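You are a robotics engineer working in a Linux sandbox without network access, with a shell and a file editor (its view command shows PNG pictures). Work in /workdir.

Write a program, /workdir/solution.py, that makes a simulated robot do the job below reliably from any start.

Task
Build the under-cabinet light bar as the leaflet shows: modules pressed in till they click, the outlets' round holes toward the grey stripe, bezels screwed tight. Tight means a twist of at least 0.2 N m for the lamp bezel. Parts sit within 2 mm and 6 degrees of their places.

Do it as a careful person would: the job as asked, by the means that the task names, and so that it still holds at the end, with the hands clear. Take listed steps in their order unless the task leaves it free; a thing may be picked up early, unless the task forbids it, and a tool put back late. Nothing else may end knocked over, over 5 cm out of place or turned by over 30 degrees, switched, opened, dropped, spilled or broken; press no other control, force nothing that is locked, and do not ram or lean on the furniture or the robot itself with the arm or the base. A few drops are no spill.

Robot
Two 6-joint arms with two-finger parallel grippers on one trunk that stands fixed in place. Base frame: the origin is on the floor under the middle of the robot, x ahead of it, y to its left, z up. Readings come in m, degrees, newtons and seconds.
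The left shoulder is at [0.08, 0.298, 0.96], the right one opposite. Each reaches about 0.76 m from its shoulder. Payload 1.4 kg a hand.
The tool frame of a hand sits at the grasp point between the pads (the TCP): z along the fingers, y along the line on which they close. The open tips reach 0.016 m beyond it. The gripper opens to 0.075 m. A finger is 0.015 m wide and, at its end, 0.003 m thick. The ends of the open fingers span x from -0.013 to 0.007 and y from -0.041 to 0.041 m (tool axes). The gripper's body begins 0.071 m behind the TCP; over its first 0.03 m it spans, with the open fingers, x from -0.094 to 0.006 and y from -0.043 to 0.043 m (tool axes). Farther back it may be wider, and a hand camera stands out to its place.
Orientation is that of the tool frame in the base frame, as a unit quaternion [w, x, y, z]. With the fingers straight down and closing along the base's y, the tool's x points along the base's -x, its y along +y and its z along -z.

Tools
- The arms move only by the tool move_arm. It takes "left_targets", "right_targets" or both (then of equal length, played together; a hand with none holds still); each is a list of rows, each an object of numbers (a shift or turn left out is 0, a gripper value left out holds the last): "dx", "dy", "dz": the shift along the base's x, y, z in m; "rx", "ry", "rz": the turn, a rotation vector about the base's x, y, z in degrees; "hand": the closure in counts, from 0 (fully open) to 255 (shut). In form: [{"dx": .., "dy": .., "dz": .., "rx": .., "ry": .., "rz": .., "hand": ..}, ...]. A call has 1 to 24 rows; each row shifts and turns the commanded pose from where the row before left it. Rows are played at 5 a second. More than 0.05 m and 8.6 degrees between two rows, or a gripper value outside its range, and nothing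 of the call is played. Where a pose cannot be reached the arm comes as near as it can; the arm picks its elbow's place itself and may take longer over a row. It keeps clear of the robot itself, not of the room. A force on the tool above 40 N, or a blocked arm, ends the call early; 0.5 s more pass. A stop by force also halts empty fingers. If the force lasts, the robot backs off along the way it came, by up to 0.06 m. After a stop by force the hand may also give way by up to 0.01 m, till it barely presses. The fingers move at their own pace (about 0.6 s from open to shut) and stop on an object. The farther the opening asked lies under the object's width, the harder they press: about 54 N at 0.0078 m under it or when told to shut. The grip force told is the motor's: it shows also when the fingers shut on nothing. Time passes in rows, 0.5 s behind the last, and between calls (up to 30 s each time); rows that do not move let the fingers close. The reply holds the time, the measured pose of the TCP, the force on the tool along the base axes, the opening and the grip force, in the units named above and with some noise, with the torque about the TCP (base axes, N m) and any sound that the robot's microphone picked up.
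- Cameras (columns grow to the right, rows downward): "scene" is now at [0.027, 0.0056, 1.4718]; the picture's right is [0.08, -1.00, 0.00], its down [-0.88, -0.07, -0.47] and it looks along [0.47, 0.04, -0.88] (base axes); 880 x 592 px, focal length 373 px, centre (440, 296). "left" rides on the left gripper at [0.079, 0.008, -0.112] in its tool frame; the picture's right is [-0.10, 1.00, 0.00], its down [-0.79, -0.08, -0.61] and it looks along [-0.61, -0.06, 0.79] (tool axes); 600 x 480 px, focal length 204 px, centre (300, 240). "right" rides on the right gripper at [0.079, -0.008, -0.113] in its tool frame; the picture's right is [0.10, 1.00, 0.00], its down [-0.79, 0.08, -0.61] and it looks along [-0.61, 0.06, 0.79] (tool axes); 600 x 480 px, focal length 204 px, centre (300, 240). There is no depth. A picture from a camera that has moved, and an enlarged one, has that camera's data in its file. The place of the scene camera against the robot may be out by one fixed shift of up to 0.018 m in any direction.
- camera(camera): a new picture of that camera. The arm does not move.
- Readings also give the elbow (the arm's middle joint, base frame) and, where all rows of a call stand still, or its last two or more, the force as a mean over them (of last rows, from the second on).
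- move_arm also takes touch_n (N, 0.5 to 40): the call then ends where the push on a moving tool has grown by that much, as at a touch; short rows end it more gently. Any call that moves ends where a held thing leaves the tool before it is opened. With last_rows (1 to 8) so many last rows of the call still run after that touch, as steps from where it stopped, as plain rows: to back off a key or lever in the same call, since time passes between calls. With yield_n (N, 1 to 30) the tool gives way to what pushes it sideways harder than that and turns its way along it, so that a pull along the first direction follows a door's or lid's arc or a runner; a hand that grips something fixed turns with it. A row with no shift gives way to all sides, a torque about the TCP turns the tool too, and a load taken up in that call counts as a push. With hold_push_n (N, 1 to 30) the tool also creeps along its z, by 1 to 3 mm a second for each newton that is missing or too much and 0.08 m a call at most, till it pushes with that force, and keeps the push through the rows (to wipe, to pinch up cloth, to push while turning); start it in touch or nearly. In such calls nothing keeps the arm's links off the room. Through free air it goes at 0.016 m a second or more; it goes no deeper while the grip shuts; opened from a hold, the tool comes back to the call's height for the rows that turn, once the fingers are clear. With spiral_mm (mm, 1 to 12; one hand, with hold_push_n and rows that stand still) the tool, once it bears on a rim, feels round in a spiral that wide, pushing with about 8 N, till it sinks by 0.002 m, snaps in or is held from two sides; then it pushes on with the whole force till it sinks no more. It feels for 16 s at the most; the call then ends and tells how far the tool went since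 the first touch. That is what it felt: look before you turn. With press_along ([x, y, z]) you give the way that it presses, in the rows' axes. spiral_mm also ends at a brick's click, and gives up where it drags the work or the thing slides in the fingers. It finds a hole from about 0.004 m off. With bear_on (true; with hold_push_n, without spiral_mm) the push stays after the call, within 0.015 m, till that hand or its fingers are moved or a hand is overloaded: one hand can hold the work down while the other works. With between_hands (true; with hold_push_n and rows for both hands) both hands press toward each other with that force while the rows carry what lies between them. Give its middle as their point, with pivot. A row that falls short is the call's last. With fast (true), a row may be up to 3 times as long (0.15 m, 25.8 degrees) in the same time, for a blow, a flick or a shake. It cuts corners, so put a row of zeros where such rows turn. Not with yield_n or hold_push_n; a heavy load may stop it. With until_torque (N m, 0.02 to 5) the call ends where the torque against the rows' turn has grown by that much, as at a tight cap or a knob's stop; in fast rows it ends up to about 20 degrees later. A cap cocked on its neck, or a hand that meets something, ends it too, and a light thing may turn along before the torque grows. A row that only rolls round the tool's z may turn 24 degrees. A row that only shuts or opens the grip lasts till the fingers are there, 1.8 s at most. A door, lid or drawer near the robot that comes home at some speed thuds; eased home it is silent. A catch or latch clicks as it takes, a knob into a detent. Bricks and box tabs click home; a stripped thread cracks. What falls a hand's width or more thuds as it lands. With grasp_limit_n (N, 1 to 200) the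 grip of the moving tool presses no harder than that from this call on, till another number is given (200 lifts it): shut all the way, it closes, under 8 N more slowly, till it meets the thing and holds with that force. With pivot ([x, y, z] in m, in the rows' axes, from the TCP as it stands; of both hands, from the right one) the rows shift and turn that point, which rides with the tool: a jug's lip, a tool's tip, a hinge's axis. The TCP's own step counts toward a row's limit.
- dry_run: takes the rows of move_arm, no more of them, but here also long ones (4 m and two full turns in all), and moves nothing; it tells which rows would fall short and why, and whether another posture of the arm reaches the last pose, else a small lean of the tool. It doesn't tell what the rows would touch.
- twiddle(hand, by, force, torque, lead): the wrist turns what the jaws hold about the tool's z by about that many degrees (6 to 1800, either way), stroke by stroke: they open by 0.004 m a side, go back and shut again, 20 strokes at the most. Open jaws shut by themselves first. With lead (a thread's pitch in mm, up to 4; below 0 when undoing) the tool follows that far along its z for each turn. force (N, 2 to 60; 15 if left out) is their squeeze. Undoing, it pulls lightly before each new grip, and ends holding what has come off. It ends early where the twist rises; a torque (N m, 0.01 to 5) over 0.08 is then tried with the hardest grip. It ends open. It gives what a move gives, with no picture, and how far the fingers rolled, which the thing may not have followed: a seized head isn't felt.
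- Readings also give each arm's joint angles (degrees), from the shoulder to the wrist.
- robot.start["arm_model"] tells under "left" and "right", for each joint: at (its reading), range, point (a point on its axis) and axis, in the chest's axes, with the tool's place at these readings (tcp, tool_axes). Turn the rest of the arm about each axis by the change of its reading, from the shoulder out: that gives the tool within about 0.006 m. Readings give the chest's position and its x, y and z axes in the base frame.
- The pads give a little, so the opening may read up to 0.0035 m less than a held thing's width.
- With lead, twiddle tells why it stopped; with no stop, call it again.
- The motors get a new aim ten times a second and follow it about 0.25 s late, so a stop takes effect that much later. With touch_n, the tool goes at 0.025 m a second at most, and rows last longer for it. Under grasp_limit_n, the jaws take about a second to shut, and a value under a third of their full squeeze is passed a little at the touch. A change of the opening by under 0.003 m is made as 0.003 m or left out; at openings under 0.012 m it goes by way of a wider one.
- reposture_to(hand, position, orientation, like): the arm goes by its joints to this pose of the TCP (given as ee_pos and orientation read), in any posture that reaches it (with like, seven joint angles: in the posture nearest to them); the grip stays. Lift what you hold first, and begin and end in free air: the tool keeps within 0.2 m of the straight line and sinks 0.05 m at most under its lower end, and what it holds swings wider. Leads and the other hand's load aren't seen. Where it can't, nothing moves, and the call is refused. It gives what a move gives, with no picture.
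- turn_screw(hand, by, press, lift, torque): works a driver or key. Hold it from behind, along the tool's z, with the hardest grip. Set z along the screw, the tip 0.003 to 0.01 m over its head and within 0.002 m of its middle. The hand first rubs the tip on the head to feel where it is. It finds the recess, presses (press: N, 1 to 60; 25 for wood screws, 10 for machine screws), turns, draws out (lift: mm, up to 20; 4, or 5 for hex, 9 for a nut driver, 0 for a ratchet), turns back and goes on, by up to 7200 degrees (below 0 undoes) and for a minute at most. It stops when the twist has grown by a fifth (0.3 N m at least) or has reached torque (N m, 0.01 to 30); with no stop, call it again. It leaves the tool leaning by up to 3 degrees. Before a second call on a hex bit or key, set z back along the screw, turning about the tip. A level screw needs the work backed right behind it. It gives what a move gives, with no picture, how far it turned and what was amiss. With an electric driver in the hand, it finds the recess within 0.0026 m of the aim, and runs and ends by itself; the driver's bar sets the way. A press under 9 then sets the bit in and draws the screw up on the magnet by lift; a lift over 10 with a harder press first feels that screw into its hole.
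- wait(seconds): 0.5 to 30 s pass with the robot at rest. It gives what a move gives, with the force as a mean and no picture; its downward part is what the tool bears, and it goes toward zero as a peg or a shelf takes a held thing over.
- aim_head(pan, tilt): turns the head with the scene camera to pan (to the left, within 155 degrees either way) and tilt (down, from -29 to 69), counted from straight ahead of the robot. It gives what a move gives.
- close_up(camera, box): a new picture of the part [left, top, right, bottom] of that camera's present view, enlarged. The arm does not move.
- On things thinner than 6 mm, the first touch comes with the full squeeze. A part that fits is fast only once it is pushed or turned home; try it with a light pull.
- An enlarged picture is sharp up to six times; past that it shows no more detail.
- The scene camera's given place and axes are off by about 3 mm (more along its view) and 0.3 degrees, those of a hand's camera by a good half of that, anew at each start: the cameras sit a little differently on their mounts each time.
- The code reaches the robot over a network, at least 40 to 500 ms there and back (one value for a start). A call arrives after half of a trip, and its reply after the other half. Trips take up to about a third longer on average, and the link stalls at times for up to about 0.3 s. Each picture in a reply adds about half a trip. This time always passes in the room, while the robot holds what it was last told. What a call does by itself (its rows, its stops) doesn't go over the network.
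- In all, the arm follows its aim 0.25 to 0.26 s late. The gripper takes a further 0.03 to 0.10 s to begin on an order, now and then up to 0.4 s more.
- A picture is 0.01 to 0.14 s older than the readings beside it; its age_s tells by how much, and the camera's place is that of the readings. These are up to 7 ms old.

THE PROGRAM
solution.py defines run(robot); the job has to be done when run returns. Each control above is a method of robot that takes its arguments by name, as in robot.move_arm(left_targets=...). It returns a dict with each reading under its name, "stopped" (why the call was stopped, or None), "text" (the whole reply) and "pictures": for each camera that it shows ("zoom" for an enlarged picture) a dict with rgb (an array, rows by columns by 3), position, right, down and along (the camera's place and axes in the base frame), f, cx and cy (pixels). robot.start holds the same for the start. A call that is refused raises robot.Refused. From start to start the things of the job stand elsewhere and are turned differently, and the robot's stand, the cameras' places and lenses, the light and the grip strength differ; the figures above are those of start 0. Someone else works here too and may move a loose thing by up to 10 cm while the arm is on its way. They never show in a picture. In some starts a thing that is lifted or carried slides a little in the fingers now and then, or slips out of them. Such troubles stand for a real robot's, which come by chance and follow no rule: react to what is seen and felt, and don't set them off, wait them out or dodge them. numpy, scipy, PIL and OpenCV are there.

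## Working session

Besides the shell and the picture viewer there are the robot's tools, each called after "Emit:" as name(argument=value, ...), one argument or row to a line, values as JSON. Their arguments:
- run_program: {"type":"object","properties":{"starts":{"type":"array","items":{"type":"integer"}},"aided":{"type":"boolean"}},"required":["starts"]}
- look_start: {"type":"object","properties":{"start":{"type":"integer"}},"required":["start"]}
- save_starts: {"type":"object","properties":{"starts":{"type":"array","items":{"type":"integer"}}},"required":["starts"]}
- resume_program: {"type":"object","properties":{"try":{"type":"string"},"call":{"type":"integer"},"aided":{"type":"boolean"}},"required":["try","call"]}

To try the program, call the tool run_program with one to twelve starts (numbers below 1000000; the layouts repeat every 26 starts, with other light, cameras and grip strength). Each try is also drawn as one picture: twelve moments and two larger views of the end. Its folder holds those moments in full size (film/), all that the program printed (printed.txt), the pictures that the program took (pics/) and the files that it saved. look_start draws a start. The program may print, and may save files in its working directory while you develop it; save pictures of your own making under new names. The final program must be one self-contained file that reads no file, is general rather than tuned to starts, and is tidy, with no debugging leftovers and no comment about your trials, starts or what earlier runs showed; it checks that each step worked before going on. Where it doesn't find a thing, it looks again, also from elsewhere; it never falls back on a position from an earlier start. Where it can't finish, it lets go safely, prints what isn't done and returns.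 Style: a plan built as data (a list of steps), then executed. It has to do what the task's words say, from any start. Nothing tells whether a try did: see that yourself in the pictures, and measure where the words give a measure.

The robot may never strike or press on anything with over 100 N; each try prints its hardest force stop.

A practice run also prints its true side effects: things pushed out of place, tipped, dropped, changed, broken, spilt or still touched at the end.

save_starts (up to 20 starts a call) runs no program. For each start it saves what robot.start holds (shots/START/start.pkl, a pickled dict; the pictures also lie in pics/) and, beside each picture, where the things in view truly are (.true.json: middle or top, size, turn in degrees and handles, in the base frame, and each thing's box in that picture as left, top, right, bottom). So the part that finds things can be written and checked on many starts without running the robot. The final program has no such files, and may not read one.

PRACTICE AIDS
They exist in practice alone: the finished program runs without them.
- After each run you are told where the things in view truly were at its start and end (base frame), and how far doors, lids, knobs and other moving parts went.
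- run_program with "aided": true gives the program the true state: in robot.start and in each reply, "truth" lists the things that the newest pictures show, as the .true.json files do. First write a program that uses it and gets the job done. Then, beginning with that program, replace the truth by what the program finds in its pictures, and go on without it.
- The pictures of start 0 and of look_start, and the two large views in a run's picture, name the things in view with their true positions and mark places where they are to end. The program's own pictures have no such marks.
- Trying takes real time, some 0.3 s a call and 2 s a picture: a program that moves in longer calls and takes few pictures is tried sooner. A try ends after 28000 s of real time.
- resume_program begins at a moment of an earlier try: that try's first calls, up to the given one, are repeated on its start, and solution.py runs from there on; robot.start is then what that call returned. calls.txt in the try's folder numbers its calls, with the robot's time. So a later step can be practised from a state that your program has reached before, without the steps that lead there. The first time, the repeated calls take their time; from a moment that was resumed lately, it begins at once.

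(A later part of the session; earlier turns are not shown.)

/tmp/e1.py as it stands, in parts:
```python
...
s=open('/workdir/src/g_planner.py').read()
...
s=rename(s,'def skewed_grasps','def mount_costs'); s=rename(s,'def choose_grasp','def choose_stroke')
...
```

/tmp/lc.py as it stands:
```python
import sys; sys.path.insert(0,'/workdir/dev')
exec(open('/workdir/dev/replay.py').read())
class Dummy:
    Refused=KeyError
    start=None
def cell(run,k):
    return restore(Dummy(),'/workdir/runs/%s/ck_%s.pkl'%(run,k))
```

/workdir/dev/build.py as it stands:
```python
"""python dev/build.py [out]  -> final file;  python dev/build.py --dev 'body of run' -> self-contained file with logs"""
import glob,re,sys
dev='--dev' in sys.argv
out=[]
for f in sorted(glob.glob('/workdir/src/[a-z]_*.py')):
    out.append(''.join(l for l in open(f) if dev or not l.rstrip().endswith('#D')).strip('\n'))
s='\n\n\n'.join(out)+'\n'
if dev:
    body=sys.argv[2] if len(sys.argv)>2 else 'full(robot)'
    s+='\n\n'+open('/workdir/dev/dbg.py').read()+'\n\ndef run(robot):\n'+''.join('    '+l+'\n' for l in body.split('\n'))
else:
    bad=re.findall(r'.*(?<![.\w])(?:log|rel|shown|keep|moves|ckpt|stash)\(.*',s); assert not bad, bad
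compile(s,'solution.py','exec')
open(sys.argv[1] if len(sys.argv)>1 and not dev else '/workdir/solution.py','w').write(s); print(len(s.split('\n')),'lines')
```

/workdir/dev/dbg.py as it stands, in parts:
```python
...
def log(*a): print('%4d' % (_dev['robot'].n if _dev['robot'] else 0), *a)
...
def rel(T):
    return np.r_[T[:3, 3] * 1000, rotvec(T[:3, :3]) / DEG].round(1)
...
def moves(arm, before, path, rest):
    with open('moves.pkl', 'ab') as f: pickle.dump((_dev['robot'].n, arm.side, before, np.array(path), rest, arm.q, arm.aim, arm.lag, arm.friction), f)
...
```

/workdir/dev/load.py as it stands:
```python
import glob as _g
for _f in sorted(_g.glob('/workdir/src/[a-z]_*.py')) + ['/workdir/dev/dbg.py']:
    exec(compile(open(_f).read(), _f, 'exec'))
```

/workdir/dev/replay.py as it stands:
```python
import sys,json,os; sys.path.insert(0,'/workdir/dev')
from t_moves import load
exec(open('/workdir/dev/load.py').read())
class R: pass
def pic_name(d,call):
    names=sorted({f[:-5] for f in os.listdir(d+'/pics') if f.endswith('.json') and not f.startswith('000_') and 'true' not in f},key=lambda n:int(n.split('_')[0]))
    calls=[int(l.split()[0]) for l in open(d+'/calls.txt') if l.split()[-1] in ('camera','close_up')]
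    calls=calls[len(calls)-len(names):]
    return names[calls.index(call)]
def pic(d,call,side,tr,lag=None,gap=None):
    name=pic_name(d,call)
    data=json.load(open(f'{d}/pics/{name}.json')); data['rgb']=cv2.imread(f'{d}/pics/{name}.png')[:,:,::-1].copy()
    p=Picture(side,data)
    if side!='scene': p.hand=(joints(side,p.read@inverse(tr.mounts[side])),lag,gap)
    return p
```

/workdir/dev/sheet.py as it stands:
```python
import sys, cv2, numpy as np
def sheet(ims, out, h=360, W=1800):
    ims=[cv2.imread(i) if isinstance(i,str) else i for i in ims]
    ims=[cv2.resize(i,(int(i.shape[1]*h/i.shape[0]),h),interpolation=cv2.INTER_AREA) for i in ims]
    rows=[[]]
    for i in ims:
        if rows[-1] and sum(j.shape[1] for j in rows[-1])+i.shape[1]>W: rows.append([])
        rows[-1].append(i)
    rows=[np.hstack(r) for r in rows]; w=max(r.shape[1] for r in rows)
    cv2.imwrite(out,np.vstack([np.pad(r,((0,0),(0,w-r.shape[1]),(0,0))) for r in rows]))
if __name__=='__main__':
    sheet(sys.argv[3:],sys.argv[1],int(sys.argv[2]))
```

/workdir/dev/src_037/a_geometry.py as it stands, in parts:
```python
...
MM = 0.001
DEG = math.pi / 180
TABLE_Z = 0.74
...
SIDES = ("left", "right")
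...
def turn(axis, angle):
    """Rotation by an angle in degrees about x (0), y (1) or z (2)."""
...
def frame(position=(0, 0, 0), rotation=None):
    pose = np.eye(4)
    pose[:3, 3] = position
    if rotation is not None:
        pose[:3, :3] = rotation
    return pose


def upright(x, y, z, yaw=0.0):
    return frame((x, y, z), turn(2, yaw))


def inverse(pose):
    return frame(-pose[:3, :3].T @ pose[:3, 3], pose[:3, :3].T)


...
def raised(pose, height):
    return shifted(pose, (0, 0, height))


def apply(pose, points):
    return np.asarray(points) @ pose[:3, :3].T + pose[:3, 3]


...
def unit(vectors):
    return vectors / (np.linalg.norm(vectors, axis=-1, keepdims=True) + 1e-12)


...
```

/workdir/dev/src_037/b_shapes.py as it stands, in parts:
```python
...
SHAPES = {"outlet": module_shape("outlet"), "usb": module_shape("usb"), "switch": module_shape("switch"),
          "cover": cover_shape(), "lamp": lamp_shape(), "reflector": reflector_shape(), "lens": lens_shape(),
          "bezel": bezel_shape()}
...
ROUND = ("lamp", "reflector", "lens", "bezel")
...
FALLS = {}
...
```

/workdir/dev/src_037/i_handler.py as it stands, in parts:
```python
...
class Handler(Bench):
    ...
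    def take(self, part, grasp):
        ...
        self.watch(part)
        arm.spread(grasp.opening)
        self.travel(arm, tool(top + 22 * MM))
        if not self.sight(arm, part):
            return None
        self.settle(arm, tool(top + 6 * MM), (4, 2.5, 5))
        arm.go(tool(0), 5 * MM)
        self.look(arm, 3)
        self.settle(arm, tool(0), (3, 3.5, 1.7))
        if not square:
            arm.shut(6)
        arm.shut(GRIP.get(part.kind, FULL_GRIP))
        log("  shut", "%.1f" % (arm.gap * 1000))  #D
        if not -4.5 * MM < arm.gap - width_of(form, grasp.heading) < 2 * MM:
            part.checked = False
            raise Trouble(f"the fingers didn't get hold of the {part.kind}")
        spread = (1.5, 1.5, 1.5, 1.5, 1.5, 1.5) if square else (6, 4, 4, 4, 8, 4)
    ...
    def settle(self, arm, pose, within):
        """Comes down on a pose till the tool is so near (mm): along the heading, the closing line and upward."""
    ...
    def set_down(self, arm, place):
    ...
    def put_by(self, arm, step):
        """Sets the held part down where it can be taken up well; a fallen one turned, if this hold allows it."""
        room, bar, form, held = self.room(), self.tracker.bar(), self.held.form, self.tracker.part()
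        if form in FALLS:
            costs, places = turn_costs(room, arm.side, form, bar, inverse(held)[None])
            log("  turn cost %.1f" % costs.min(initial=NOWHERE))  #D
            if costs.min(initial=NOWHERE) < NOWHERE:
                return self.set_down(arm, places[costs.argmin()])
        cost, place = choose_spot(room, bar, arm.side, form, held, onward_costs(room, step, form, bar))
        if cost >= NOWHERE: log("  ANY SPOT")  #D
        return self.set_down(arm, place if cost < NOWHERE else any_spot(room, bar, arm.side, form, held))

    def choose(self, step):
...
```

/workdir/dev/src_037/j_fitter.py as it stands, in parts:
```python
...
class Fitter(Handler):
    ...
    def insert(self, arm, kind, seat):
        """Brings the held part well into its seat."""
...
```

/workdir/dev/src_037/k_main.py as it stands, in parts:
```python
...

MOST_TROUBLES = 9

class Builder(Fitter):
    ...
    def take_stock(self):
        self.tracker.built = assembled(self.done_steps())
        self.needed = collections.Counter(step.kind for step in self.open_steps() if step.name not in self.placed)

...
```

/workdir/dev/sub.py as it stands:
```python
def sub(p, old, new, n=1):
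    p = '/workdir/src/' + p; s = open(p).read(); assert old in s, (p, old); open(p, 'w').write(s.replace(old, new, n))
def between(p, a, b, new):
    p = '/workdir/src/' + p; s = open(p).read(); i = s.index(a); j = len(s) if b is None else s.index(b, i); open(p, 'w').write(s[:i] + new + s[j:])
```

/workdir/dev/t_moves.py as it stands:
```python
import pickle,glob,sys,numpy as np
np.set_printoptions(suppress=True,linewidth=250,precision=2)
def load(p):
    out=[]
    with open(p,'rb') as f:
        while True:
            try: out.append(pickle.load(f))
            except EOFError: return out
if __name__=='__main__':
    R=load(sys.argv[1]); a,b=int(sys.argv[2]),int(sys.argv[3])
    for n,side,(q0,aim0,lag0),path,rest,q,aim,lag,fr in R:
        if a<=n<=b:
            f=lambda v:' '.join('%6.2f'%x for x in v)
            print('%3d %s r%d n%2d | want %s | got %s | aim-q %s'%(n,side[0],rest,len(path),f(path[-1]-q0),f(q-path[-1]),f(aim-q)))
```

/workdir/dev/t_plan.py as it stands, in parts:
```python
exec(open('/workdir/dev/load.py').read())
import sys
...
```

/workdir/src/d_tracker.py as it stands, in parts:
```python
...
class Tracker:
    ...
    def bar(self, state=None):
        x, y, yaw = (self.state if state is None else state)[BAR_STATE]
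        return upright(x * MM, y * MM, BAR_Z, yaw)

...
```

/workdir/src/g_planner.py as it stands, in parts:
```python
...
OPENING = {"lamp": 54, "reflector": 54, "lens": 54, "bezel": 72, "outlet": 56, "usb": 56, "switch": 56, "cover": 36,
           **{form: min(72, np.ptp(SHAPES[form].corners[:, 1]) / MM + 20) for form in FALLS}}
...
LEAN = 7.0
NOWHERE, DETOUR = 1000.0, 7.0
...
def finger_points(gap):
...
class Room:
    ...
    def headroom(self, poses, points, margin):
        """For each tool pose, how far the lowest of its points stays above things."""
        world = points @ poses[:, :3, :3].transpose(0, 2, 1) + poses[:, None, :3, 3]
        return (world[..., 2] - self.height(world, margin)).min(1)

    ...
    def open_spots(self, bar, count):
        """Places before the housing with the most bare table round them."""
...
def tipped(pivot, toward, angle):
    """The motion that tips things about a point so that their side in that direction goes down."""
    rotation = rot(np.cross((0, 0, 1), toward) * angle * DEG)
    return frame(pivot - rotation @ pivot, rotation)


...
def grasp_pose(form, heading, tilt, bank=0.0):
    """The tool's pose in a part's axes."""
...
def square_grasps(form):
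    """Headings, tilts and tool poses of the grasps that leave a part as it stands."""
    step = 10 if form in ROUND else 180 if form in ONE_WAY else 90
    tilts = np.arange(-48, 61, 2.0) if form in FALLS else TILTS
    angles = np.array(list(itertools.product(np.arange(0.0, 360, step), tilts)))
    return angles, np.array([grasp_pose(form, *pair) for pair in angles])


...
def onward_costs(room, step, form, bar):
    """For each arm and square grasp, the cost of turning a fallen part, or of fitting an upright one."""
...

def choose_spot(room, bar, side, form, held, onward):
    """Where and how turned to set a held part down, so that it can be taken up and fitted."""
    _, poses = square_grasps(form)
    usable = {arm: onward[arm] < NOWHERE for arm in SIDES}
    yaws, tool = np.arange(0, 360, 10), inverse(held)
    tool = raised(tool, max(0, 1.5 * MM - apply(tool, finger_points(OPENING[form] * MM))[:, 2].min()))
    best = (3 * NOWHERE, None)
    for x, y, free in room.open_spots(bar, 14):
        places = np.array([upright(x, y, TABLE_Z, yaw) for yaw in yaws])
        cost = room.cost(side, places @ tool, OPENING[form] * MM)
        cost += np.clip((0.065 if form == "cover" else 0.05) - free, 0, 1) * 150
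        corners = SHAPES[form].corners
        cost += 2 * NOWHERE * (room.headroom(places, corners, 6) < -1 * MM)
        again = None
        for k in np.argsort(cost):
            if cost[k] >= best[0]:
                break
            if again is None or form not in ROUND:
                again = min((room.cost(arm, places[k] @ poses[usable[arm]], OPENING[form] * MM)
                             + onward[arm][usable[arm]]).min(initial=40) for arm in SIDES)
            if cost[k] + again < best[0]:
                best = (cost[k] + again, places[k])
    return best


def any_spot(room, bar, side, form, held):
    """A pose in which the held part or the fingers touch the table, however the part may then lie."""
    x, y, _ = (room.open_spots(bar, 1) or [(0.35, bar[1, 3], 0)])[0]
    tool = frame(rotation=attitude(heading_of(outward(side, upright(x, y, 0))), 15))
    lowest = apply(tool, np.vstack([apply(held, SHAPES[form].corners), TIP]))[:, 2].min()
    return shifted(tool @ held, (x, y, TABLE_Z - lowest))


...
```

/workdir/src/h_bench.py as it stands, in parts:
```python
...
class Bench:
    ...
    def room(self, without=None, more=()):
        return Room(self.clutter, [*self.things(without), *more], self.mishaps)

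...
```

```bash
cd /workdir; grep -n "ANY SPOT" -B14 -A30 runs/037_start*/out.txt | cut -c1-190 | cut -d- -f2- | head -90
```

```text
209- 341 CKPT t2 t=486
210- 354 head: bar 0.88 0.88 [521.3 116.1  -0.5] [521.4 116.   -0.5]
211- 354 survey 14 usb(760,-172) switch(592,-209) lamp(403,260) lamp(548,444) lamp(357,444) reflector(282,-68) reflector(274,-156) reflector(322,196) lens(379,-9) le
212- 354 ===== USB module
213- 354 choose usb [ 760.7 -172.8  124.9] right [ 20.6  75.  262.5  60.   -3. ]
214- 359   look 0.92 [-1.3 -0.9 -0.   0.   0.   0.2] bar 0.00 [521.3 115.9  -0.5]
215- 359   sighted usb [-1.3 -0.9 -0.   0.   0.   0.2] facing 1.00
216- 359   settle [-4.2  2.5 14.8]
217- 360   settle [-2.4 -2.1 -2. ]
218- 362   look 0.69 [-1.8 -0.7 -0.   0.   0.   0.2]
219- 362   settle [-2.4 -2.6 -1.3]
220- 364   shut 41.1
221- 366   look 0.69 [ 0.5  1.6 -0.8  3.2 -1.3 -3.8]
222- 366   mount cost 2014.0 of 12.0 held [ 2.  -0.4 -1.4 -2.6 -3.  -3.1]
runs/037_start29/out.txt:223: 366   ANY SPOT
224- 371   look 0.81 [ 0.6  1.2 -0.4  2.7 -1.6 -3.8]
225- 375   set down [ -6.2  22.4 -25.1   0.4   0.   -0.6]
226- 376 choose usb [379.  113.9 137.7] left [  5.  56. 270.  42.   0.]
227- 385   examine usb [379.  113.9 137.7] 0.00 0.15 -35.0
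228- 385   examine usb [384.  136.4 -28. ] 0.31 0.24 -16.6
229- 385   examine usb on its side [396.2 136.   52.5] 0.62 0.69 77.3
230- 385   examine usb on end [393.8 136.8  50.5] 0.52 0.52 38.4
231- 385   examine usb upside down [390.5 132.9 -33.5] 0.36 0.28 -11.9
232- 387   look 0.76 [ 0.3 -0.7 -1.1  0.2 -0.7 -0.2] bar 0.96 [521.4 115.9  -0.6]
233- 387   sighted usb on its side [ 0.3 -0.7 -1.1  0.2 -0.7 -0.2] facing 1.00
234- 395   examine usb on its side [398.1 135.8  51.5] 0.00 0.80 111.3
235- 395   examine usb [ 384.2  120.5 -131.5] 0.37 0.33 -1.2
236- 395   examine usb on its side [397.1 135.5  50.5] 0.69 0.80 110.5
237- 395   examine usb on end [ 389.6  125.9 -125.5] 0.43 0.38 9.7
238- 395   examine usb upside down [ 391.2  125.5 -137. ] 0.40 0.27 -14.5
239- 397   look 0.79 [ 0.   0.2 -0.9  0.2 -1.4 -0. ] bar 0.95 [521.3 115.8  -0.6]
240- 397   sighted usb on its side [ 0.   0.2 -0.9  0.2 -1.4 -0. ] facing 1.00
241- 397 choose usb on its side [397.9 137.3  51.7] left [  2.8  62.1   0.  -24.    0. ]
242- 405   look 0.83 [-0.8  1.4  0.2  2.7 -0.3  0.4] bar 0.89 [521.4 115.9  -0.6]
243- 405   sighted usb on its side [-0.8  1.4  0.2  2.7 -0.3  0.4] facing 1.00
244- 405   settle [ 0.8  4.6 13.2]
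245- 406   settle [ 0.5 -2.2  3.4]
246- 408   look 0.76 [-0.9  1.2  0.2  2.7 -0.3  0.4]
247- 408   settle [-0.1 -1.5  7.6]
248- 409   settle [-0.2 -2.   7.2]
249- 410   settle [ 0.4 -1.9  7. ]
250- 411   settle [ 0.2 -2.1  6.7]
251- 412   settle [-0.  -2.1  6.5]
252- 413   settle [ 0.6 -1.9  5.9]
253- 414   settle [ 0.8 -1.7  5.8]
```

```bash
cd /workdir; python - <<'E'
import sys; sys.path.insert(0,'/workdir/dev')
from sub import *
between('g_planner.py','def choose_spot(','def any_spot(','''def choose_spot(room, bar, side, form, held, onward, lean):
    """Where and how turned to set a held part down, so that it can be taken up and fitted.

    The part may lean by so many degrees, to let the fingers point down more steeply.
    """
    _, poses = square_grasps(form)
    usable = {arm: onward[arm] < NOWHERE for arm in SIDES}
    corners, tipping = SHAPES[form].corners, tipped(np.zeros(3), unit(held[2, :3] * (1, 1, 0) + 1e-9), lean)
    landing = raised(tipping, -apply(tipping, corners)[:, 2].min() if lean else 0)
    tool = landing @ inverse(held)
    tool = raised(tool, max(0, 1.5 * MM - apply(tool, finger_points(OPENING[form] * MM))[:, 2].min()))
    best = (3 * NOWHERE, None)
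    for x, y, free in room.open_spots(bar, 14):
        places = np.array([upright(x, y, TABLE_Z, yaw) for yaw in range(0, 360, 10)])
        cost = room.cost(side, places @ tool, OPENING[form] * MM)
        cost += np.clip((0.065 if form == "cover" else 0.05) - free, 0, 1) * 150
        cost += 2 * NOWHERE * (room.headroom(places, corners, 6) < -1 * MM)
        again = None
        for k in np.argsort(cost):
            if cost[k] >= best[0]:
                break
            if again is None or form not in ROUND:
                again = min((room.cost(arm, places[k] @ poses[usable[arm]], OPENING[form] * MM)
                             + onward[arm][usable[arm]]).min(initial=40) for arm in SIDES)
            if cost[k] + again < best[0]:
                best = (cost[k] + again, places[k] @ landing)
    return best


''')
sub('i_handler.py','''        cost, place = choose_spot(room, bar, arm.side, form, held, onward_costs(room, step, form, bar))
        if cost >= NOWHERE: log("  ANY SPOT")  #D
        return self.set_down(arm, place if cost < NOWHERE else any_spot(room, bar, arm.side, form, held))
''','''        onward = onward_costs(room, step, form, bar)
        for lean in (0, 6, 12, 20):
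            cost, place = choose_spot(room, bar, arm.side, form, held, onward, lean)
            if lean: log("  LEAN", lean, cost)  #D
            if cost < NOWHERE:
                return self.set_down(arm, place)
        log("  ANY SPOT")  #D
        return self.set_down(arm, any_spot(room, bar, arm.side, form, held))
''')
sub('i_handler.py','self.settle(arm, tool(0), (3, 3.5, 1.7))','self.settle(arm, tool(0), (3, 3.5, 3.5 if form in FALLS else 1.7))')
sub('k_main.py','MOST_TROUBLES = 9','MOST_TROUBLES = 14')
E
grep -n "^def \|^[A-Z_, ]* = " src/a_geometry.py; grep -n "choose_spot" dev/*.py | head; sed -n 253,275p runs/037_start29/out.txt | cut -c1-170
```

```text
15:MM = 0.001
16:DEG = math.pi / 180
17:TABLE_Z = 0.74
18:BAR_Z = 0.773
19:SIDES = ("left", "right")
24:def turn(axis, angle):
34:def rot(vector):
41:def rotvec(matrix):
49:def frame(position=(0, 0, 0), rotation=None):
57:def upright(x, y, z, yaw=0.0):
61:def inverse(pose):
65:def shifted(pose, shift):
69:def raised(pose, height):
73:def apply(pose, points):
77:def yaw_of(pose):
81:def heading_of(direction):
85:def lean_of(pose):
89:def wrap(angle, period=360):
93:def apart(a, b):
98:def norm(vector):
102:def unit(vectors):
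106:def attitude(heading, tilt, bank=0.0):
113:ARM_BASE = {"left": np.array([0.06, 0.3, 0.96]), "right": np.array([0.06, -0.3, 0.96])}
114:SHOULDER, UPPER_ARM, FOREARM, WRIST = 0.02, 0.264, 0.2522, 0.074
115:HAND = np.array([0.044, 0.0, 0.1663])
116:JOINT_LOW = np.array([-120, -80, 0, -72, -86, -116])
117:JOINT_HIGH = np.array([120, 114, 155, 99, 86, 116])
120:def forward(side, q):
130:def solve(side, rotations, positions, bend=0.0):
149:def joints(side, pose, bend=0.0):
153:def outward(side, pose):
158:def jacobian(side, q, point):
dev/t_plan.py:22:            c, place = choose_spot(r, bar, g.side, p.kind, inverse(gp), on); msg.append(tag + '>' + ('%.0f' % c if c > 6 else ''))
dev/t_turn.py:30:            c,pose=choose_spot(r,bar,g.side,f,inverse(gp),on); msg.append(tag+' move%.0f'%c)
 414   settle [ 0.8 -1.7  5.8]
USB module: the left hand doesn't come to rest where it should
 415 CKPT t3 t=624
 428 head: bar 0.88 0.88 [521.7 115.7  -0.6] [521.7 115.7  -0.6]
 428 survey 13 usb on its side(396,137) switch(592,-210) lamp(357,444) lamp(403,260) lamp(548,443) reflector(274,-156) reflector(282,-68) reflector(323,196) lens(379,-9) 
 428 ===== USB module
 428 choose usb on its side [396.3 137.5  52.1] left [  5.3  62.1   0.  -24.    0. ]
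 433   look 0.82 [ 0.6  1.3  0.5  2.5 -1.1  0.1] bar 0.93 [521.7 115.7  -0.6]
 433   sighted usb on its side [ 0.6  1.3  0.5  2.5 -1.1  0.1] facing 1.00
 433   settle [-0.5  3.8 13.8]
 434   settle [-0.  -0.4  1.1]
 436   look 0.65 [ 0.4  1.2  0.4  2.4 -0.7  0.2]
 436   settle [-1.7  1.1  8.3]
 437   settle [-1.3  2.2  7.4]
 438   settle [-1.3  2.3  7.4]
 439   settle [-1.1  1.9  8.2]
 440   settle [-0.8  0.6  8.6]
 441   settle [-0.9  0.6  7.7]
 442   settle [-0.9  0.9  7.3]
USB module: the left hand doesn't come to rest where it should
 443 CKPT t4 t=669
 456 head: bar 0.88 0.88 [522.  115.6  -0.6] [522.  115.6  -0.6]
 456 survey 13 usb on its side(395,138) switch(592,-210) lamp(403,260) lamp(357,444) lamp(548,443) reflector(274,-156) reflector(282,-68) reflector(323,196) lens(379,-9) 
```

```bash
cd /workdir; python dev/t_moves.py runs/037_start29/moves.pkl 403 414;  python - <<'E'
import sys; sys.path.insert(0,'/workdir/dev')
from t_moves import load
for n,side,(q0,aim0,lag0),path,rest,q,aim,lag,fr in load('/workdir/runs/037_start29/moves.pkl'):
    if n in (407,410,414,435,442): print(n,path[-1],q)
E
sed -n 275,300p runs/037_start29/out.txt | cut -c1-170; python dev/sheet.py /tmp/s.png 500 runs/037_start29/fits/0408_look.jpg runs/037_start29/fits/0436_look.jpg
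```

```text
403 l r3 n 1 | want  -0.30   1.17   0.66  -1.39   0.28  -1.13 | got   0.16   0.27   0.66   0.06  -0.08  -0.13 | aim-q  -0.42   0.86   0.29  -0.73   0.70  -0.40
406 l r3 n 3 | want  -0.80   3.10  -2.50   0.62  -1.22  -1.25 | got   0.12  -0.16  -0.75   0.58   0.29   0.16 | aim-q  -0.38   1.27  -0.16   0.09  -0.90  -0.69
407 l r3 n 8 | want   0.12   4.18   1.80  -5.60  -0.59   0.08 | got  -0.09  -0.74  -0.47   0.98   0.16  -0.17 | aim-q   0.13   1.86   1.34  -1.61  -0.80   0.08
409 l r3 n 2 | want   0.12   0.74   0.66  -1.33  -0.04   0.25 | got  -0.03  -0.78  -0.45   0.97   0.14  -0.18 | aim-q   0.21   1.92   1.35  -1.63  -0.78   0.70
410 l r3 n 2 | want   0.11   0.78   0.46  -0.97  -0.14   0.33 | got  -0.03  -0.79  -0.44   0.89   0.06  -0.27 | aim-q   0.26   1.94   1.36  -1.58  -0.71   0.82
411 l r3 n 2 | want   0.06   0.79   0.44  -0.89  -0.06   0.27 | got  -0.11  -0.71  -0.52   0.89   0.05  -0.17 | aim-q   0.36   1.88   1.45  -1.60  -0.69   0.74
412 l r3 n 2 | want   0.12   0.71   0.52  -0.89  -0.05   0.17 | got  -0.14  -0.67  -0.54   0.89   0.05  -0.09 | aim-q   0.40   1.86   1.48  -1.61  -0.70   0.66
413 l r3 n 2 | want   0.15   0.67   0.54  -0.89  -0.05   0.09 | got  -0.04  -0.71  -0.34   0.60   0.06  -0.00 | aim-q   0.30   1.91   1.29  -1.33  -0.70   0.57
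414 l r3 n 2 | want   0.05   0.71   0.35  -0.60  -0.06   0.00 | got   0.04  -0.61  -0.43   0.67   0.17   0.27 | aim-q   0.22   1.84   1.38  -1.41  -0.82   0.30
407 [-10.48  52.6   72.88  67.5   20.12 -60.76] [-10.57  51.86  72.42  68.49  20.27 -60.94]
410 [-10.36  52.6   73.08  67.16  20.23 -60.54] [-10.4   51.81  72.64  68.05  20.29 -60.81]
414 [-10.31  52.6   73.08  67.16  20.22 -60.54] [-10.27  51.99  72.65  67.84  20.4  -60.26]
435 [-11.03  53.46  70.71  70.21  18.31 -62.06] [-10.93  52.44  70.9   71.22  18.6  -62.35]
442 [-10.75  53.62  70.81  70.02  18.67 -61.97] [-10.74  52.72  70.81  70.9   19.28 -61.62]
 456 survey 13 usb on its side(395,138) switch(592,-210) lamp(403,260) lamp(357,444) lamp(548,443) reflector(274,-156) reflector(282,-68) reflector(323,196) lens(379,-9) 
 456 ===== USB module
 456 choose usb on its side [395.7 138.8  52.1] left [  6.5  62.1 180.   30.    0. ]
 462   look 0.89 [-1.8 -2.6  0.5 -4.8  1.5 -0.9] bar 0.90 [522.  115.6  -0.6]
 462   sighted usb on its side [-1.8 -2.6  0.5 -4.8  1.5 -0.9] facing 1.00
 462   settle [-1.8  4.6 14. ]
 463   settle [ 2.  -1.1 -1.2]
 465   look 0.82 [-1.7 -2.7  0.5 -4.9  1.4 -0.8]
 465   settle [ 1.7 -2.1 -4.8]
 467   settle [-0.1 -1.1 -0.5]
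 468   shut 41.1
 470   look 0.84 [ 0.1 -0.4  0.6 -0.2 -2.1  0.4]
 470   turn cost 2.2
 476   look 0.91 [-0.5 -0.3 -0.1  0.   0.1  0.4]
 480   set down [6.2 3.9 4.5 0.6 0.1 0.3]
 481 choose usb [293.6 366.5   0.7] left [ 5.6 56.  90.  42.   0. ]
 487   examine usb [293.6 366.5   0.7] 0.00 0.74 71.7
 487   examine usb [294.6 370.    5.5] 0.63 0.74 73.0
 487   examine usb on its side [308.6 370.2   3.5] 0.36 0.39 13.7
 487   examine usb on end [291.5 369.7   9.5] 0.42 0.41 19.1
 487   examine usb upside down [300.6 370.5   7.5] 0.47 0.47 34.7
 489   look 0.76 [ 0.1  0.3 -0.   0.   0.   0.3] bar 0.91 [521.9 115.9  -0.6]
 489   sighted usb [ 0.1  0.3 -0.   0.   0.   0.3] facing 1.00
 489 choose usb [294.7 370.    5.8] left [ 6.1 56.  90.  42.   0. ]
 495   look 0.85 [-0.2  0.4  0.   0.   0.  -0.2] bar 0.00 [521.9 115.9  -0.6]
 495   sighted usb [-0.2  0.4  0.   0.   0.  -0.2] facing 1.00
```

View /tmp/s.png

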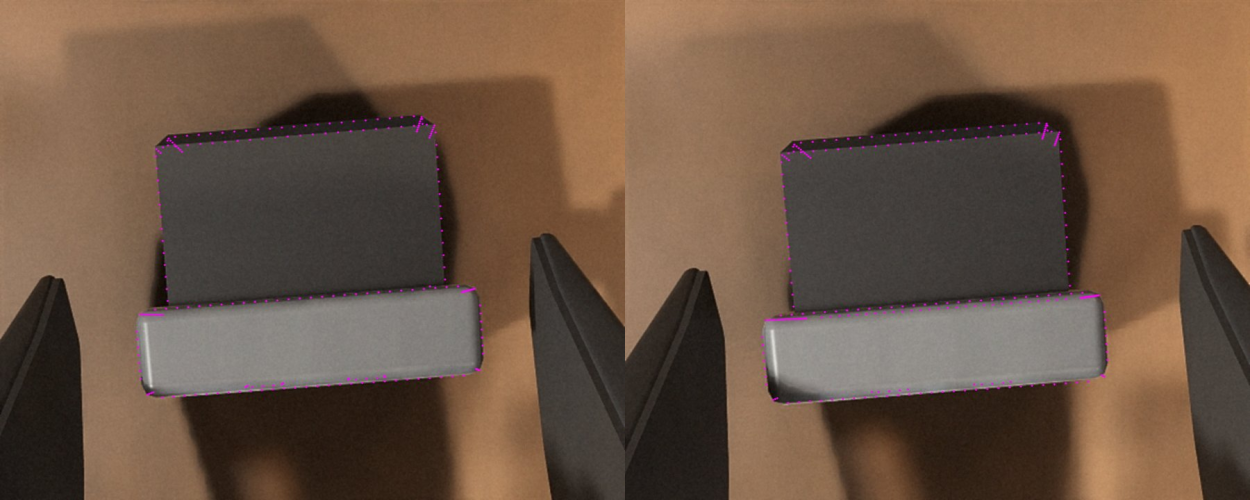

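```bash
cd /workdir; sed -i 's/inverse(gp), on); msg/inverse(gp), on, 0); msg/' dev/t_plan.py; sed -i 's/inverse(gp),on); msg/inverse(gp),on,0); msg/' dev/t_turn.py; cat > /tmp/t_lean.py <<'E'
exec(open('/tmp/lc.py').read())
c=cell('037_start29','t2'); c.take_stock()
room=c.room(); bar=c.tracker.bar(); step=c.plan[4]
for form,side,h,t,b in (('usb','right',270,60,0),('usb','right',270,57,0),('lamp','left',0,60,0),('bezel','left',0,60,0),('lens','left',0,54,0),('cover','left',0,60,0),('cover','left',0,60,30)):
    held=inverse(grasp_pose(form,h,t,b))@frame((0,0,0),turn(1,0))
    st=next(s for s in c.plan if s.kind==form)
    on=onward_costs(room,st,form,bar)
    for lean in (0,6,12):
        t0=time.time(); cost,place=choose_spot(room,bar,side,form,held,on,lean)
        print(form,t,lean,'%.1f'%cost,None if place is None else (rel(place),'tool tilt %.1f'%(np.arccos(-(place@inverse(held))[2,2])/DEG)),'%.1fs'%(time.time()-t0))
E
python /tmp/t_lean.py; timeout 500 python dev/t_plan.py 0 | tail -3
```

```text
usb 60 0 3.5 (array([418.,  64., 740.,   0.,   0., 150.]), 'tool tilt 60.0') 0.1s
usb 60 6 1.1 (array([ 338. , -116. ,  740.1,    3.6,    6.3,  119.9]), 'tool tilt 54.0') 0.1s
usb 60 12 1.1 (array([ 338. , -116. ,  741.6,    7.3,   12.6,  119.5]), 'tool tilt 48.0') 0.2s
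usb 57 0 1.2 (array([418.,  64., 740.,   0.,   0., 150.]), 'tool tilt 57.0') 0.1s
usb 57 6 1.1 (array([ 338. , -116. ,  740.1,    3.6,    6.3,  119.9]), 'tool tilt 51.0') 0.1s
usb 57 12 1.1 (array([ 338. , -116. ,  741.6,    7.3,   12.6,  119.5]), 'tool tilt 45.0') 0.2s
lamp 60 0 1002.2 (array([296., 288., 740.,   0.,   0.,   0.]), 'tool tilt 60.0') 0.1s
lamp 60 6 0.7 (array([408. , 158. , 742. ,   1. ,   5.9, -20. ]), 'tool tilt 54.0') 0.1s
lamp 60 12 0.0 (array([408. , 158. , 744. ,   2.1,  11.9, -19.9]), 'tool tilt 48.0') 0.1s
bezel 60 0 0.5 (array([418.,  64., 740.,   0.,   0., -30.]), 'tool tilt 60.0') 0.1s
bezel 60 6 0.0 (array([408. , 158. , 742.9,   1. ,   5.9, -20. ]), 'tool tilt 54.0') 0.1s
bezel 60 12 0.0 (array([408. , 158. , 745.8,   2.1,  11.9, -19.9]), 'tool tilt 48.0') 0.1s
lens 54 0 2.8 (array([408., 158., 740.,   0.,   0., -20.]), 'tool tilt 54.0') 0.1s
lens 54 6 0.0 (array([408. , 158. , 738. ,   1. ,   5.9, -20. ]), 'tool tilt 48.0') 0.1s
lens 54 12 0.0 (array([408. , 158. , 740.1,   2.1,  11.9, -19.9]), 'tool tilt 42.0') 0.1s
cover 60 0 3.8 (array([408., 158., 740.,   0.,   0.,   0.]), 'tool tilt 60.0') 0.1s
cover 60 6 0.0 (array([408. , 158. , 744. ,   1. ,   5.9, -20. ]), 'tool tilt 54.0') 0.1s
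cover 60 12 0.0 (array([408. , 158. , 748.1,   2.1,  11.9, -19.9]), 'tool tilt 48.0') 0.1s
cover 60 0 4.4 (array([418.,  64., 740.,   0.,   0., -20.]), 'tool tilt 64.3') 0.1s
cover 60 6 0.2 (array([408. , 158. , 744. ,  -0.1,   6.1, -30. ]), 'tool tilt 58.3') 0.1s
cover 60 12 0.0 (array([408. , 158. , 748.3,  -2.3,  11.8, -10. ]), 'tool tilt 52.3') 0.1s
9 2s covL18 covR24 outR45> outL30 outR45> outL33 usbR45m5 swiR42 lamL24 lamL36 lamL0> lamR33 refL18 refL27 refR27 lenL21 lenR45 lenR30 bezL36 bezL45 bezL45m6
10 3s covL18 covR0> covR18 outL3> outL36 outR45[s22 b3](13)> outL42 usbR42> usbR36 swiR33 lamL30 lamR42 lamR27 refL24 refR33 refR21 lenL24 lenR33 lenR36 bezL45 bezL60(12)> bezR33 bezR51(16)> bezR24
11 1s covL12 covR51(12)> covR12 outL27 outL45m5 usbR42 swiR21 lamL21 lamR30 lamR18 refL15 refR24 refR12 lenL15 lenR27 lenR21 bezL15 bezR24 bezR12
```

```bash
cd /workdir; python - <<'E'
import sys; sys.path.insert(0,'/workdir/dev')
from sub import *
sub('g_planner.py','landing = raised(tipping, -apply(tipping, corners)[:, 2].min() if lean else 0)','landing = raised(tipping, max(0, -apply(tipping, corners)[:, 2].min()))')
E
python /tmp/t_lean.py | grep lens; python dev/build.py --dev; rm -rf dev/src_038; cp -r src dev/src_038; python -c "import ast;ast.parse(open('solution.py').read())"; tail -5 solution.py
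```

```text
lens 54 0 2.8 (array([408., 158., 740.,   0.,   0., -20.]), 'tool tilt 54.0') 0.1s
lens 54 6 0.0 (array([408. , 158. , 740. ,   1. ,   5.9, -20. ]), 'tool tilt 48.0') 0.1s
lens 54 12 0.0 (array([408. , 158. , 740.1,   2.1,  11.9, -19.9]), 'tool tilt 42.0') 0.1s
2782 lines
                         data=dict(rgb=picture.rgb, f=picture.f, cx=picture.centre[0], cy=picture.centre[1], position=picture.read[:3, 3], right=picture.read[:3, 0], down=picture.read[:3, 1], along=picture.read[:3, 2])), f)


def run(robot):
    full(robot)
```

Emit:
run_program(
  starts=[62,63,64,59],
)

```text
start 62: the program ran to its end; ended at 2363 s after 1532 calls; force stops 0; side effects: none; picture: runs/038_start62/film.png
truly, at the start (base frame, m): reflector middle [0.455, -0.077, 0.746], turned 36.0 degrees; frosted lens middle [0.679, -0.235, 0.746], turned 166.0 degrees; reflector middle [0.443, 0.024, 0.746], turned -179.0 degrees; frosted lens middle [0.376, -0.152, 0.746], turned -19.0 degrees; reflector middle [0.467, -0.24, 0.746], turned -130.0 degrees; frosted lens middle [0.458, -0.164, 0.746], turned -80.0 degrees; end cover middle [0.464, -0.347, 0.755], turned 137.0 degrees; end cover middle [0.353, 0.188, 0.755], turned -35.0 degrees; lamp module middle [0.433, 0.22, 0.75], turned -37.0 degrees; lamp bezel middle [0.764, 0.196, 0.759], turned -109.0 degrees; lamp module middle [0.328, 0.061, 0.75], turned 130.0 degrees; lamp bezel middle [0.674, 0.088, 0.759], turned -80.0 degrees; lamp module middle [0.409, 0.368, 0.75], turned 167.0 degrees; lamp bezel middle [0.679, -0.004, 0.759], turned -75.0 degrees; outlet module middle [0.687, -0.093, 0.756], turned -111.0 degrees; outlet module middle [0.477, 0.096, 0.756], turned 141.0 degrees
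truly, at the end (base frame, m): frosted lens middle [0.574, -0.201, 0.802], turned 168.0 degrees; frosted lens middle [0.566, 0.142, 0.802], turned 11.0 degrees; reflector middle [0.575, -0.201, 0.794], turned -129.0 degrees; frosted lens middle [0.571, -0.029, 0.802], turned -71.0 degrees; end cover middle [0.575, -0.253, 0.758], turned -89.0 degrees; end cover middle [0.565, 0.194, 0.758], turned 91.0 degrees; lamp bezel middle [0.763, 0.189, 0.768], turned -74.0 degrees; lamp module middle [0.575, -0.202, 0.783], turned 90.0 degrees; lamp bezel middle [0.566, 0.142, 0.793], turned -79.0 degrees; lamp bezel middle [0.57, -0.03, 0.793], turned -58.0 degrees; outlet module middle [0.569, 0.032, 0.768], turned -90.0 degrees; outlet module middle [0.568, 0.08, 0.768], turned -90.0 degrees; charger module middle [0.572, -0.092, 0.768], turned 92.0 degrees; switch module middle [0.573, -0.14, 0.768], turned -87.0 degrees; blue border tile middle [0.487, 0.523, 0.745], turned 2.0 degrees; yellow border tile middle [0.487, 0.467, 0.745], turned -1.0 degrees

start 63: the program ran to its end; ended at 1553 s after 1072 calls; force stops 0; side effects: none; picture: runs/038_start63/film.png
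truly, at the start (base frame, m): reflector middle [0.317, 0.037, 0.746], turned 18.0 degrees; frosted lens middle [0.628, -0.189, 0.746], turned 37.0 degrees; reflector middle [0.437, -0.118, 0.746], turned 120.0 degrees; frosted lens middle [0.267, -0.171, 0.746], turned -97.0 degrees; reflector middle [0.362, -0.219, 0.746], turned -98.0 degrees; frosted lens middle [0.616, -0.308, 0.746], turned -143.0 degrees; end cover middle [0.732, -0.317, 0.755], turned -71.0 degrees; end cover middle [0.487, 0.261, 0.755], turned 48.0 degrees; lamp module middle [0.424, 0.027, 0.75], turned -56.0 degrees; lamp bezel middle [0.283, 0.124, 0.759], turned -77.0 degrees; lamp module middle [0.248, 0.219, 0.75], turned 18.0 degrees; lamp bezel middle [0.565, 0.257, 0.759], turned 0.0 degrees; lamp module middle [0.384, 0.126, 0.75], turned -65.0 degrees; lamp bezel middle [0.539, -0.341, 0.759], turned 8.0 degrees; outlet module middle [0.639, 0.037, 0.756], turned -63.0 degrees; outlet module middle [0.34, -0.082, 0.756], turned -164.0 degrees
truly, at the end (base frame, m): reflector middle [0.526, 0.143, 0.795], turned 45.0 degrees; frosted lens middle [0.525, -0.03, 0.802], turned 37.0 degrees; reflector middle [0.525, -0.03, 0.794], turned 120.0 degrees; frosted lens middle [0.2, -0.144, 0.746], turned -95.0 degrees; reflector middle [0.526, -0.202, 0.795], turned -107.0 degrees; frosted lens middle [0.525, 0.143, 0.802], turned -103.0 degrees; end cover middle [0.525, -0.253, 0.758], turned -90.0 degrees; end cover middle [0.525, 0.194, 0.758], turned 90.0 degrees; lamp module middle [0.525, -0.202, 0.784], turned -87.0 degrees; lamp bezel middle [0.283, 0.124, 0.759], turned -77.0 degrees; lamp module middle [0.525, 0.142, 0.784], turned 80.0 degrees; lamp bezel middle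 [0.565, 0.257, 0.759], turned 0.0 degrees; lamp module middle [0.525, -0.03, 0.783], turned -86.0 degrees; lamp bezel middle [0.539, -0.341, 0.759], turned 8.0 degrees; outlet module middle [0.525, 0.032, 0.768], turned -91.0 degrees; outlet module middle [0.525, 0.08, 0.768], turned -90.0 degrees

start 64: the program ran to its end; ended at 2038 s after 1198 calls; force stops 0; side effects: none; picture: runs/038_start64/film.png
truly, at the start (base frame, m): reflector middle [0.457, 0.201, 0.746], turned -100.0 degrees; frosted lens middle [0.702, -0.028, 0.746], turned -137.0 degrees; reflector middle [0.376, 0.439, 0.746], turned -98.0 degrees; frosted lens middle [0.666, -0.118, 0.746], turned -31.0 degrees; reflector middle [0.481, 0.053, 0.746], turned -179.0 degrees; frosted lens middle [0.522, -0.179, 0.746], turned 70.0 degrees; end cover middle [0.701, -0.187, 0.755], turned 101.0 degrees; end cover middle [0.563, 0.426, 0.755], turned 169.0 degrees; lamp module middle [0.438, 0.291, 0.75], turned -45.0 degrees; lamp bezel middle [0.697, 0.28, 0.759], turned -131.0 degrees; lamp module middle [0.403, 0.14, 0.75], turned 14.0 degrees; lamp bezel middle [0.673, 0.433, 0.759], turned 62.0 degrees; lamp module middle [0.396, 0.021, 0.75], turned 90.0 degrees; lamp bezel middle [0.688, 0.103, 0.759], turned 23.0 degrees; outlet module middle [0.482, -0.001, 0.756], turned 95.0 degrees; outlet module middle [0.597, -0.209, 0.756], turned 71.0 degrees
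truly, at the end (base frame, m): frosted lens middle [0.577, 0.293, 0.802], turned -102.0 degrees; frosted lens middle [0.568, -0.051, 0.802], turned -24.0 degrees; frosted lens middle [0.573, 0.121, 0.802], turned 81.0 degrees; end cover middle [0.566, -0.102, 0.758], turned -91.0 degrees; end cover middle [0.577, 0.345, 0.758], turned 89.0 degrees; lamp bezel middle [0.567, -0.05, 0.793], turned -130.0 degrees; lamp bezel middle [0.576, 0.294, 0.793], turned 55.0 degrees; lamp bezel middle [0.572, 0.122, 0.793], turned 32.0 degrees; outlet module middle [0.574, 0.232, 0.768], turned -91.0 degrees; outlet module middle [0.573, 0.184, 0.768], turned -91.0 degrees; charger module middle [0.57, 0.06, 0.768], turned -91.0 degrees; switch module middle [0.569, 0.012, 0.768], turned -91.0 degrees; blue border tile middle [0.487, 0.561, 0.745], turned -2.0 degrees; yellow border tile middle [0.488, 0.505, 0.745], turned 0.0 degrees; yellow border tile middle [0.487, 0.617, 0.745], turned -1.0 degrees; blue border tile middle [0.487, 0.673, 0.745], turned 2.0 degrees

start 59: the program ran to its end; ended at 1782 s after 1202 calls; force stops 0; side effects: none; picture: runs/038_start59/film.png
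truly, at the start (base frame, m): reflector middle [0.476, 0.081, 0.746], turned 25.0 degrees; frosted lens middle [0.348, -0.135, 0.746], turned 8.0 degrees; reflector middle [0.425, -0.113, 0.746], turned 3.0 degrees; frosted lens middle [0.497, -0.157, 0.746], turned 99.0 degrees; reflector middle [0.428, 0.189, 0.746], turned 104.0 degrees; frosted lens middle [0.362, -0.262, 0.746], turned 127.0 degrees; end cover middle [0.452, -0.385, 0.755], turned 106.0 degrees; end cover middle [0.704, 0.297, 0.755], turned -40.0 degrees; lamp module middle [0.324, 0.057, 0.75], turned -15.0 degrees; lamp bezel middle [0.329, 0.22, 0.759], turned 154.0 degrees; lamp module middle [0.365, -0.021, 0.75], turned -160.0 degrees; lamp bezel middle [0.701, 0.186, 0.759], turned -90.0 degrees; lamp module middle [0.542, 0.245, 0.75], turned 14.0 degrees; lamp bezel middle [0.686, -0.021, 0.759], turned 90.0 degrees; outlet module middle [0.464, -0.044, 0.756], turned -128.0 degrees; outlet module middle [0.694, -0.31, 0.756], turned -16.0 degrees
truly, at the end (base frame, m): frosted lens middle [0.576, 0.142, 0.802], turned 33.0 degrees; frosted lens middle [0.575, -0.029, 0.802], turned 108.0 degrees; frosted lens middle [0.573, -0.201, 0.802], turned 128.0 degrees; end cover middle [0.573, -0.253, 0.758], turned -91.0 degrees; end cover middle [0.576, 0.193, 0.758], turned 89.0 degrees; lamp bezel middle [0.576, 0.142, 0.793], turned 155.0 degrees; lamp bezel middle [0.573, -0.201, 0.793], turned -148.0 degrees; lamp bezel middle [0.574, -0.03, 0.793], turned 116.0 degrees; outlet module middle [0.575, 0.08, 0.768], turned -91.0 degrees; outlet module middle [0.575, 0.032, 0.768], turned -91.0 degrees; charger module middle [0.574, -0.092, 0.768], turned -90.0 degrees; switch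 module middle [0.573, -0.139, 0.768], turned 89.0 degrees; blue border tile middle [0.487, 0.523, 0.745], turned 2.0 degrees; yellow border tile middle [0.487, 0.467, 0.745], turned -1.0 degrees; blue border tile middle [0.487, 0.411, 0.745], turned -2.0 degrees; yellow border tile middle [0.488, 0.355, 0.745], turned 0.0 degrees
```

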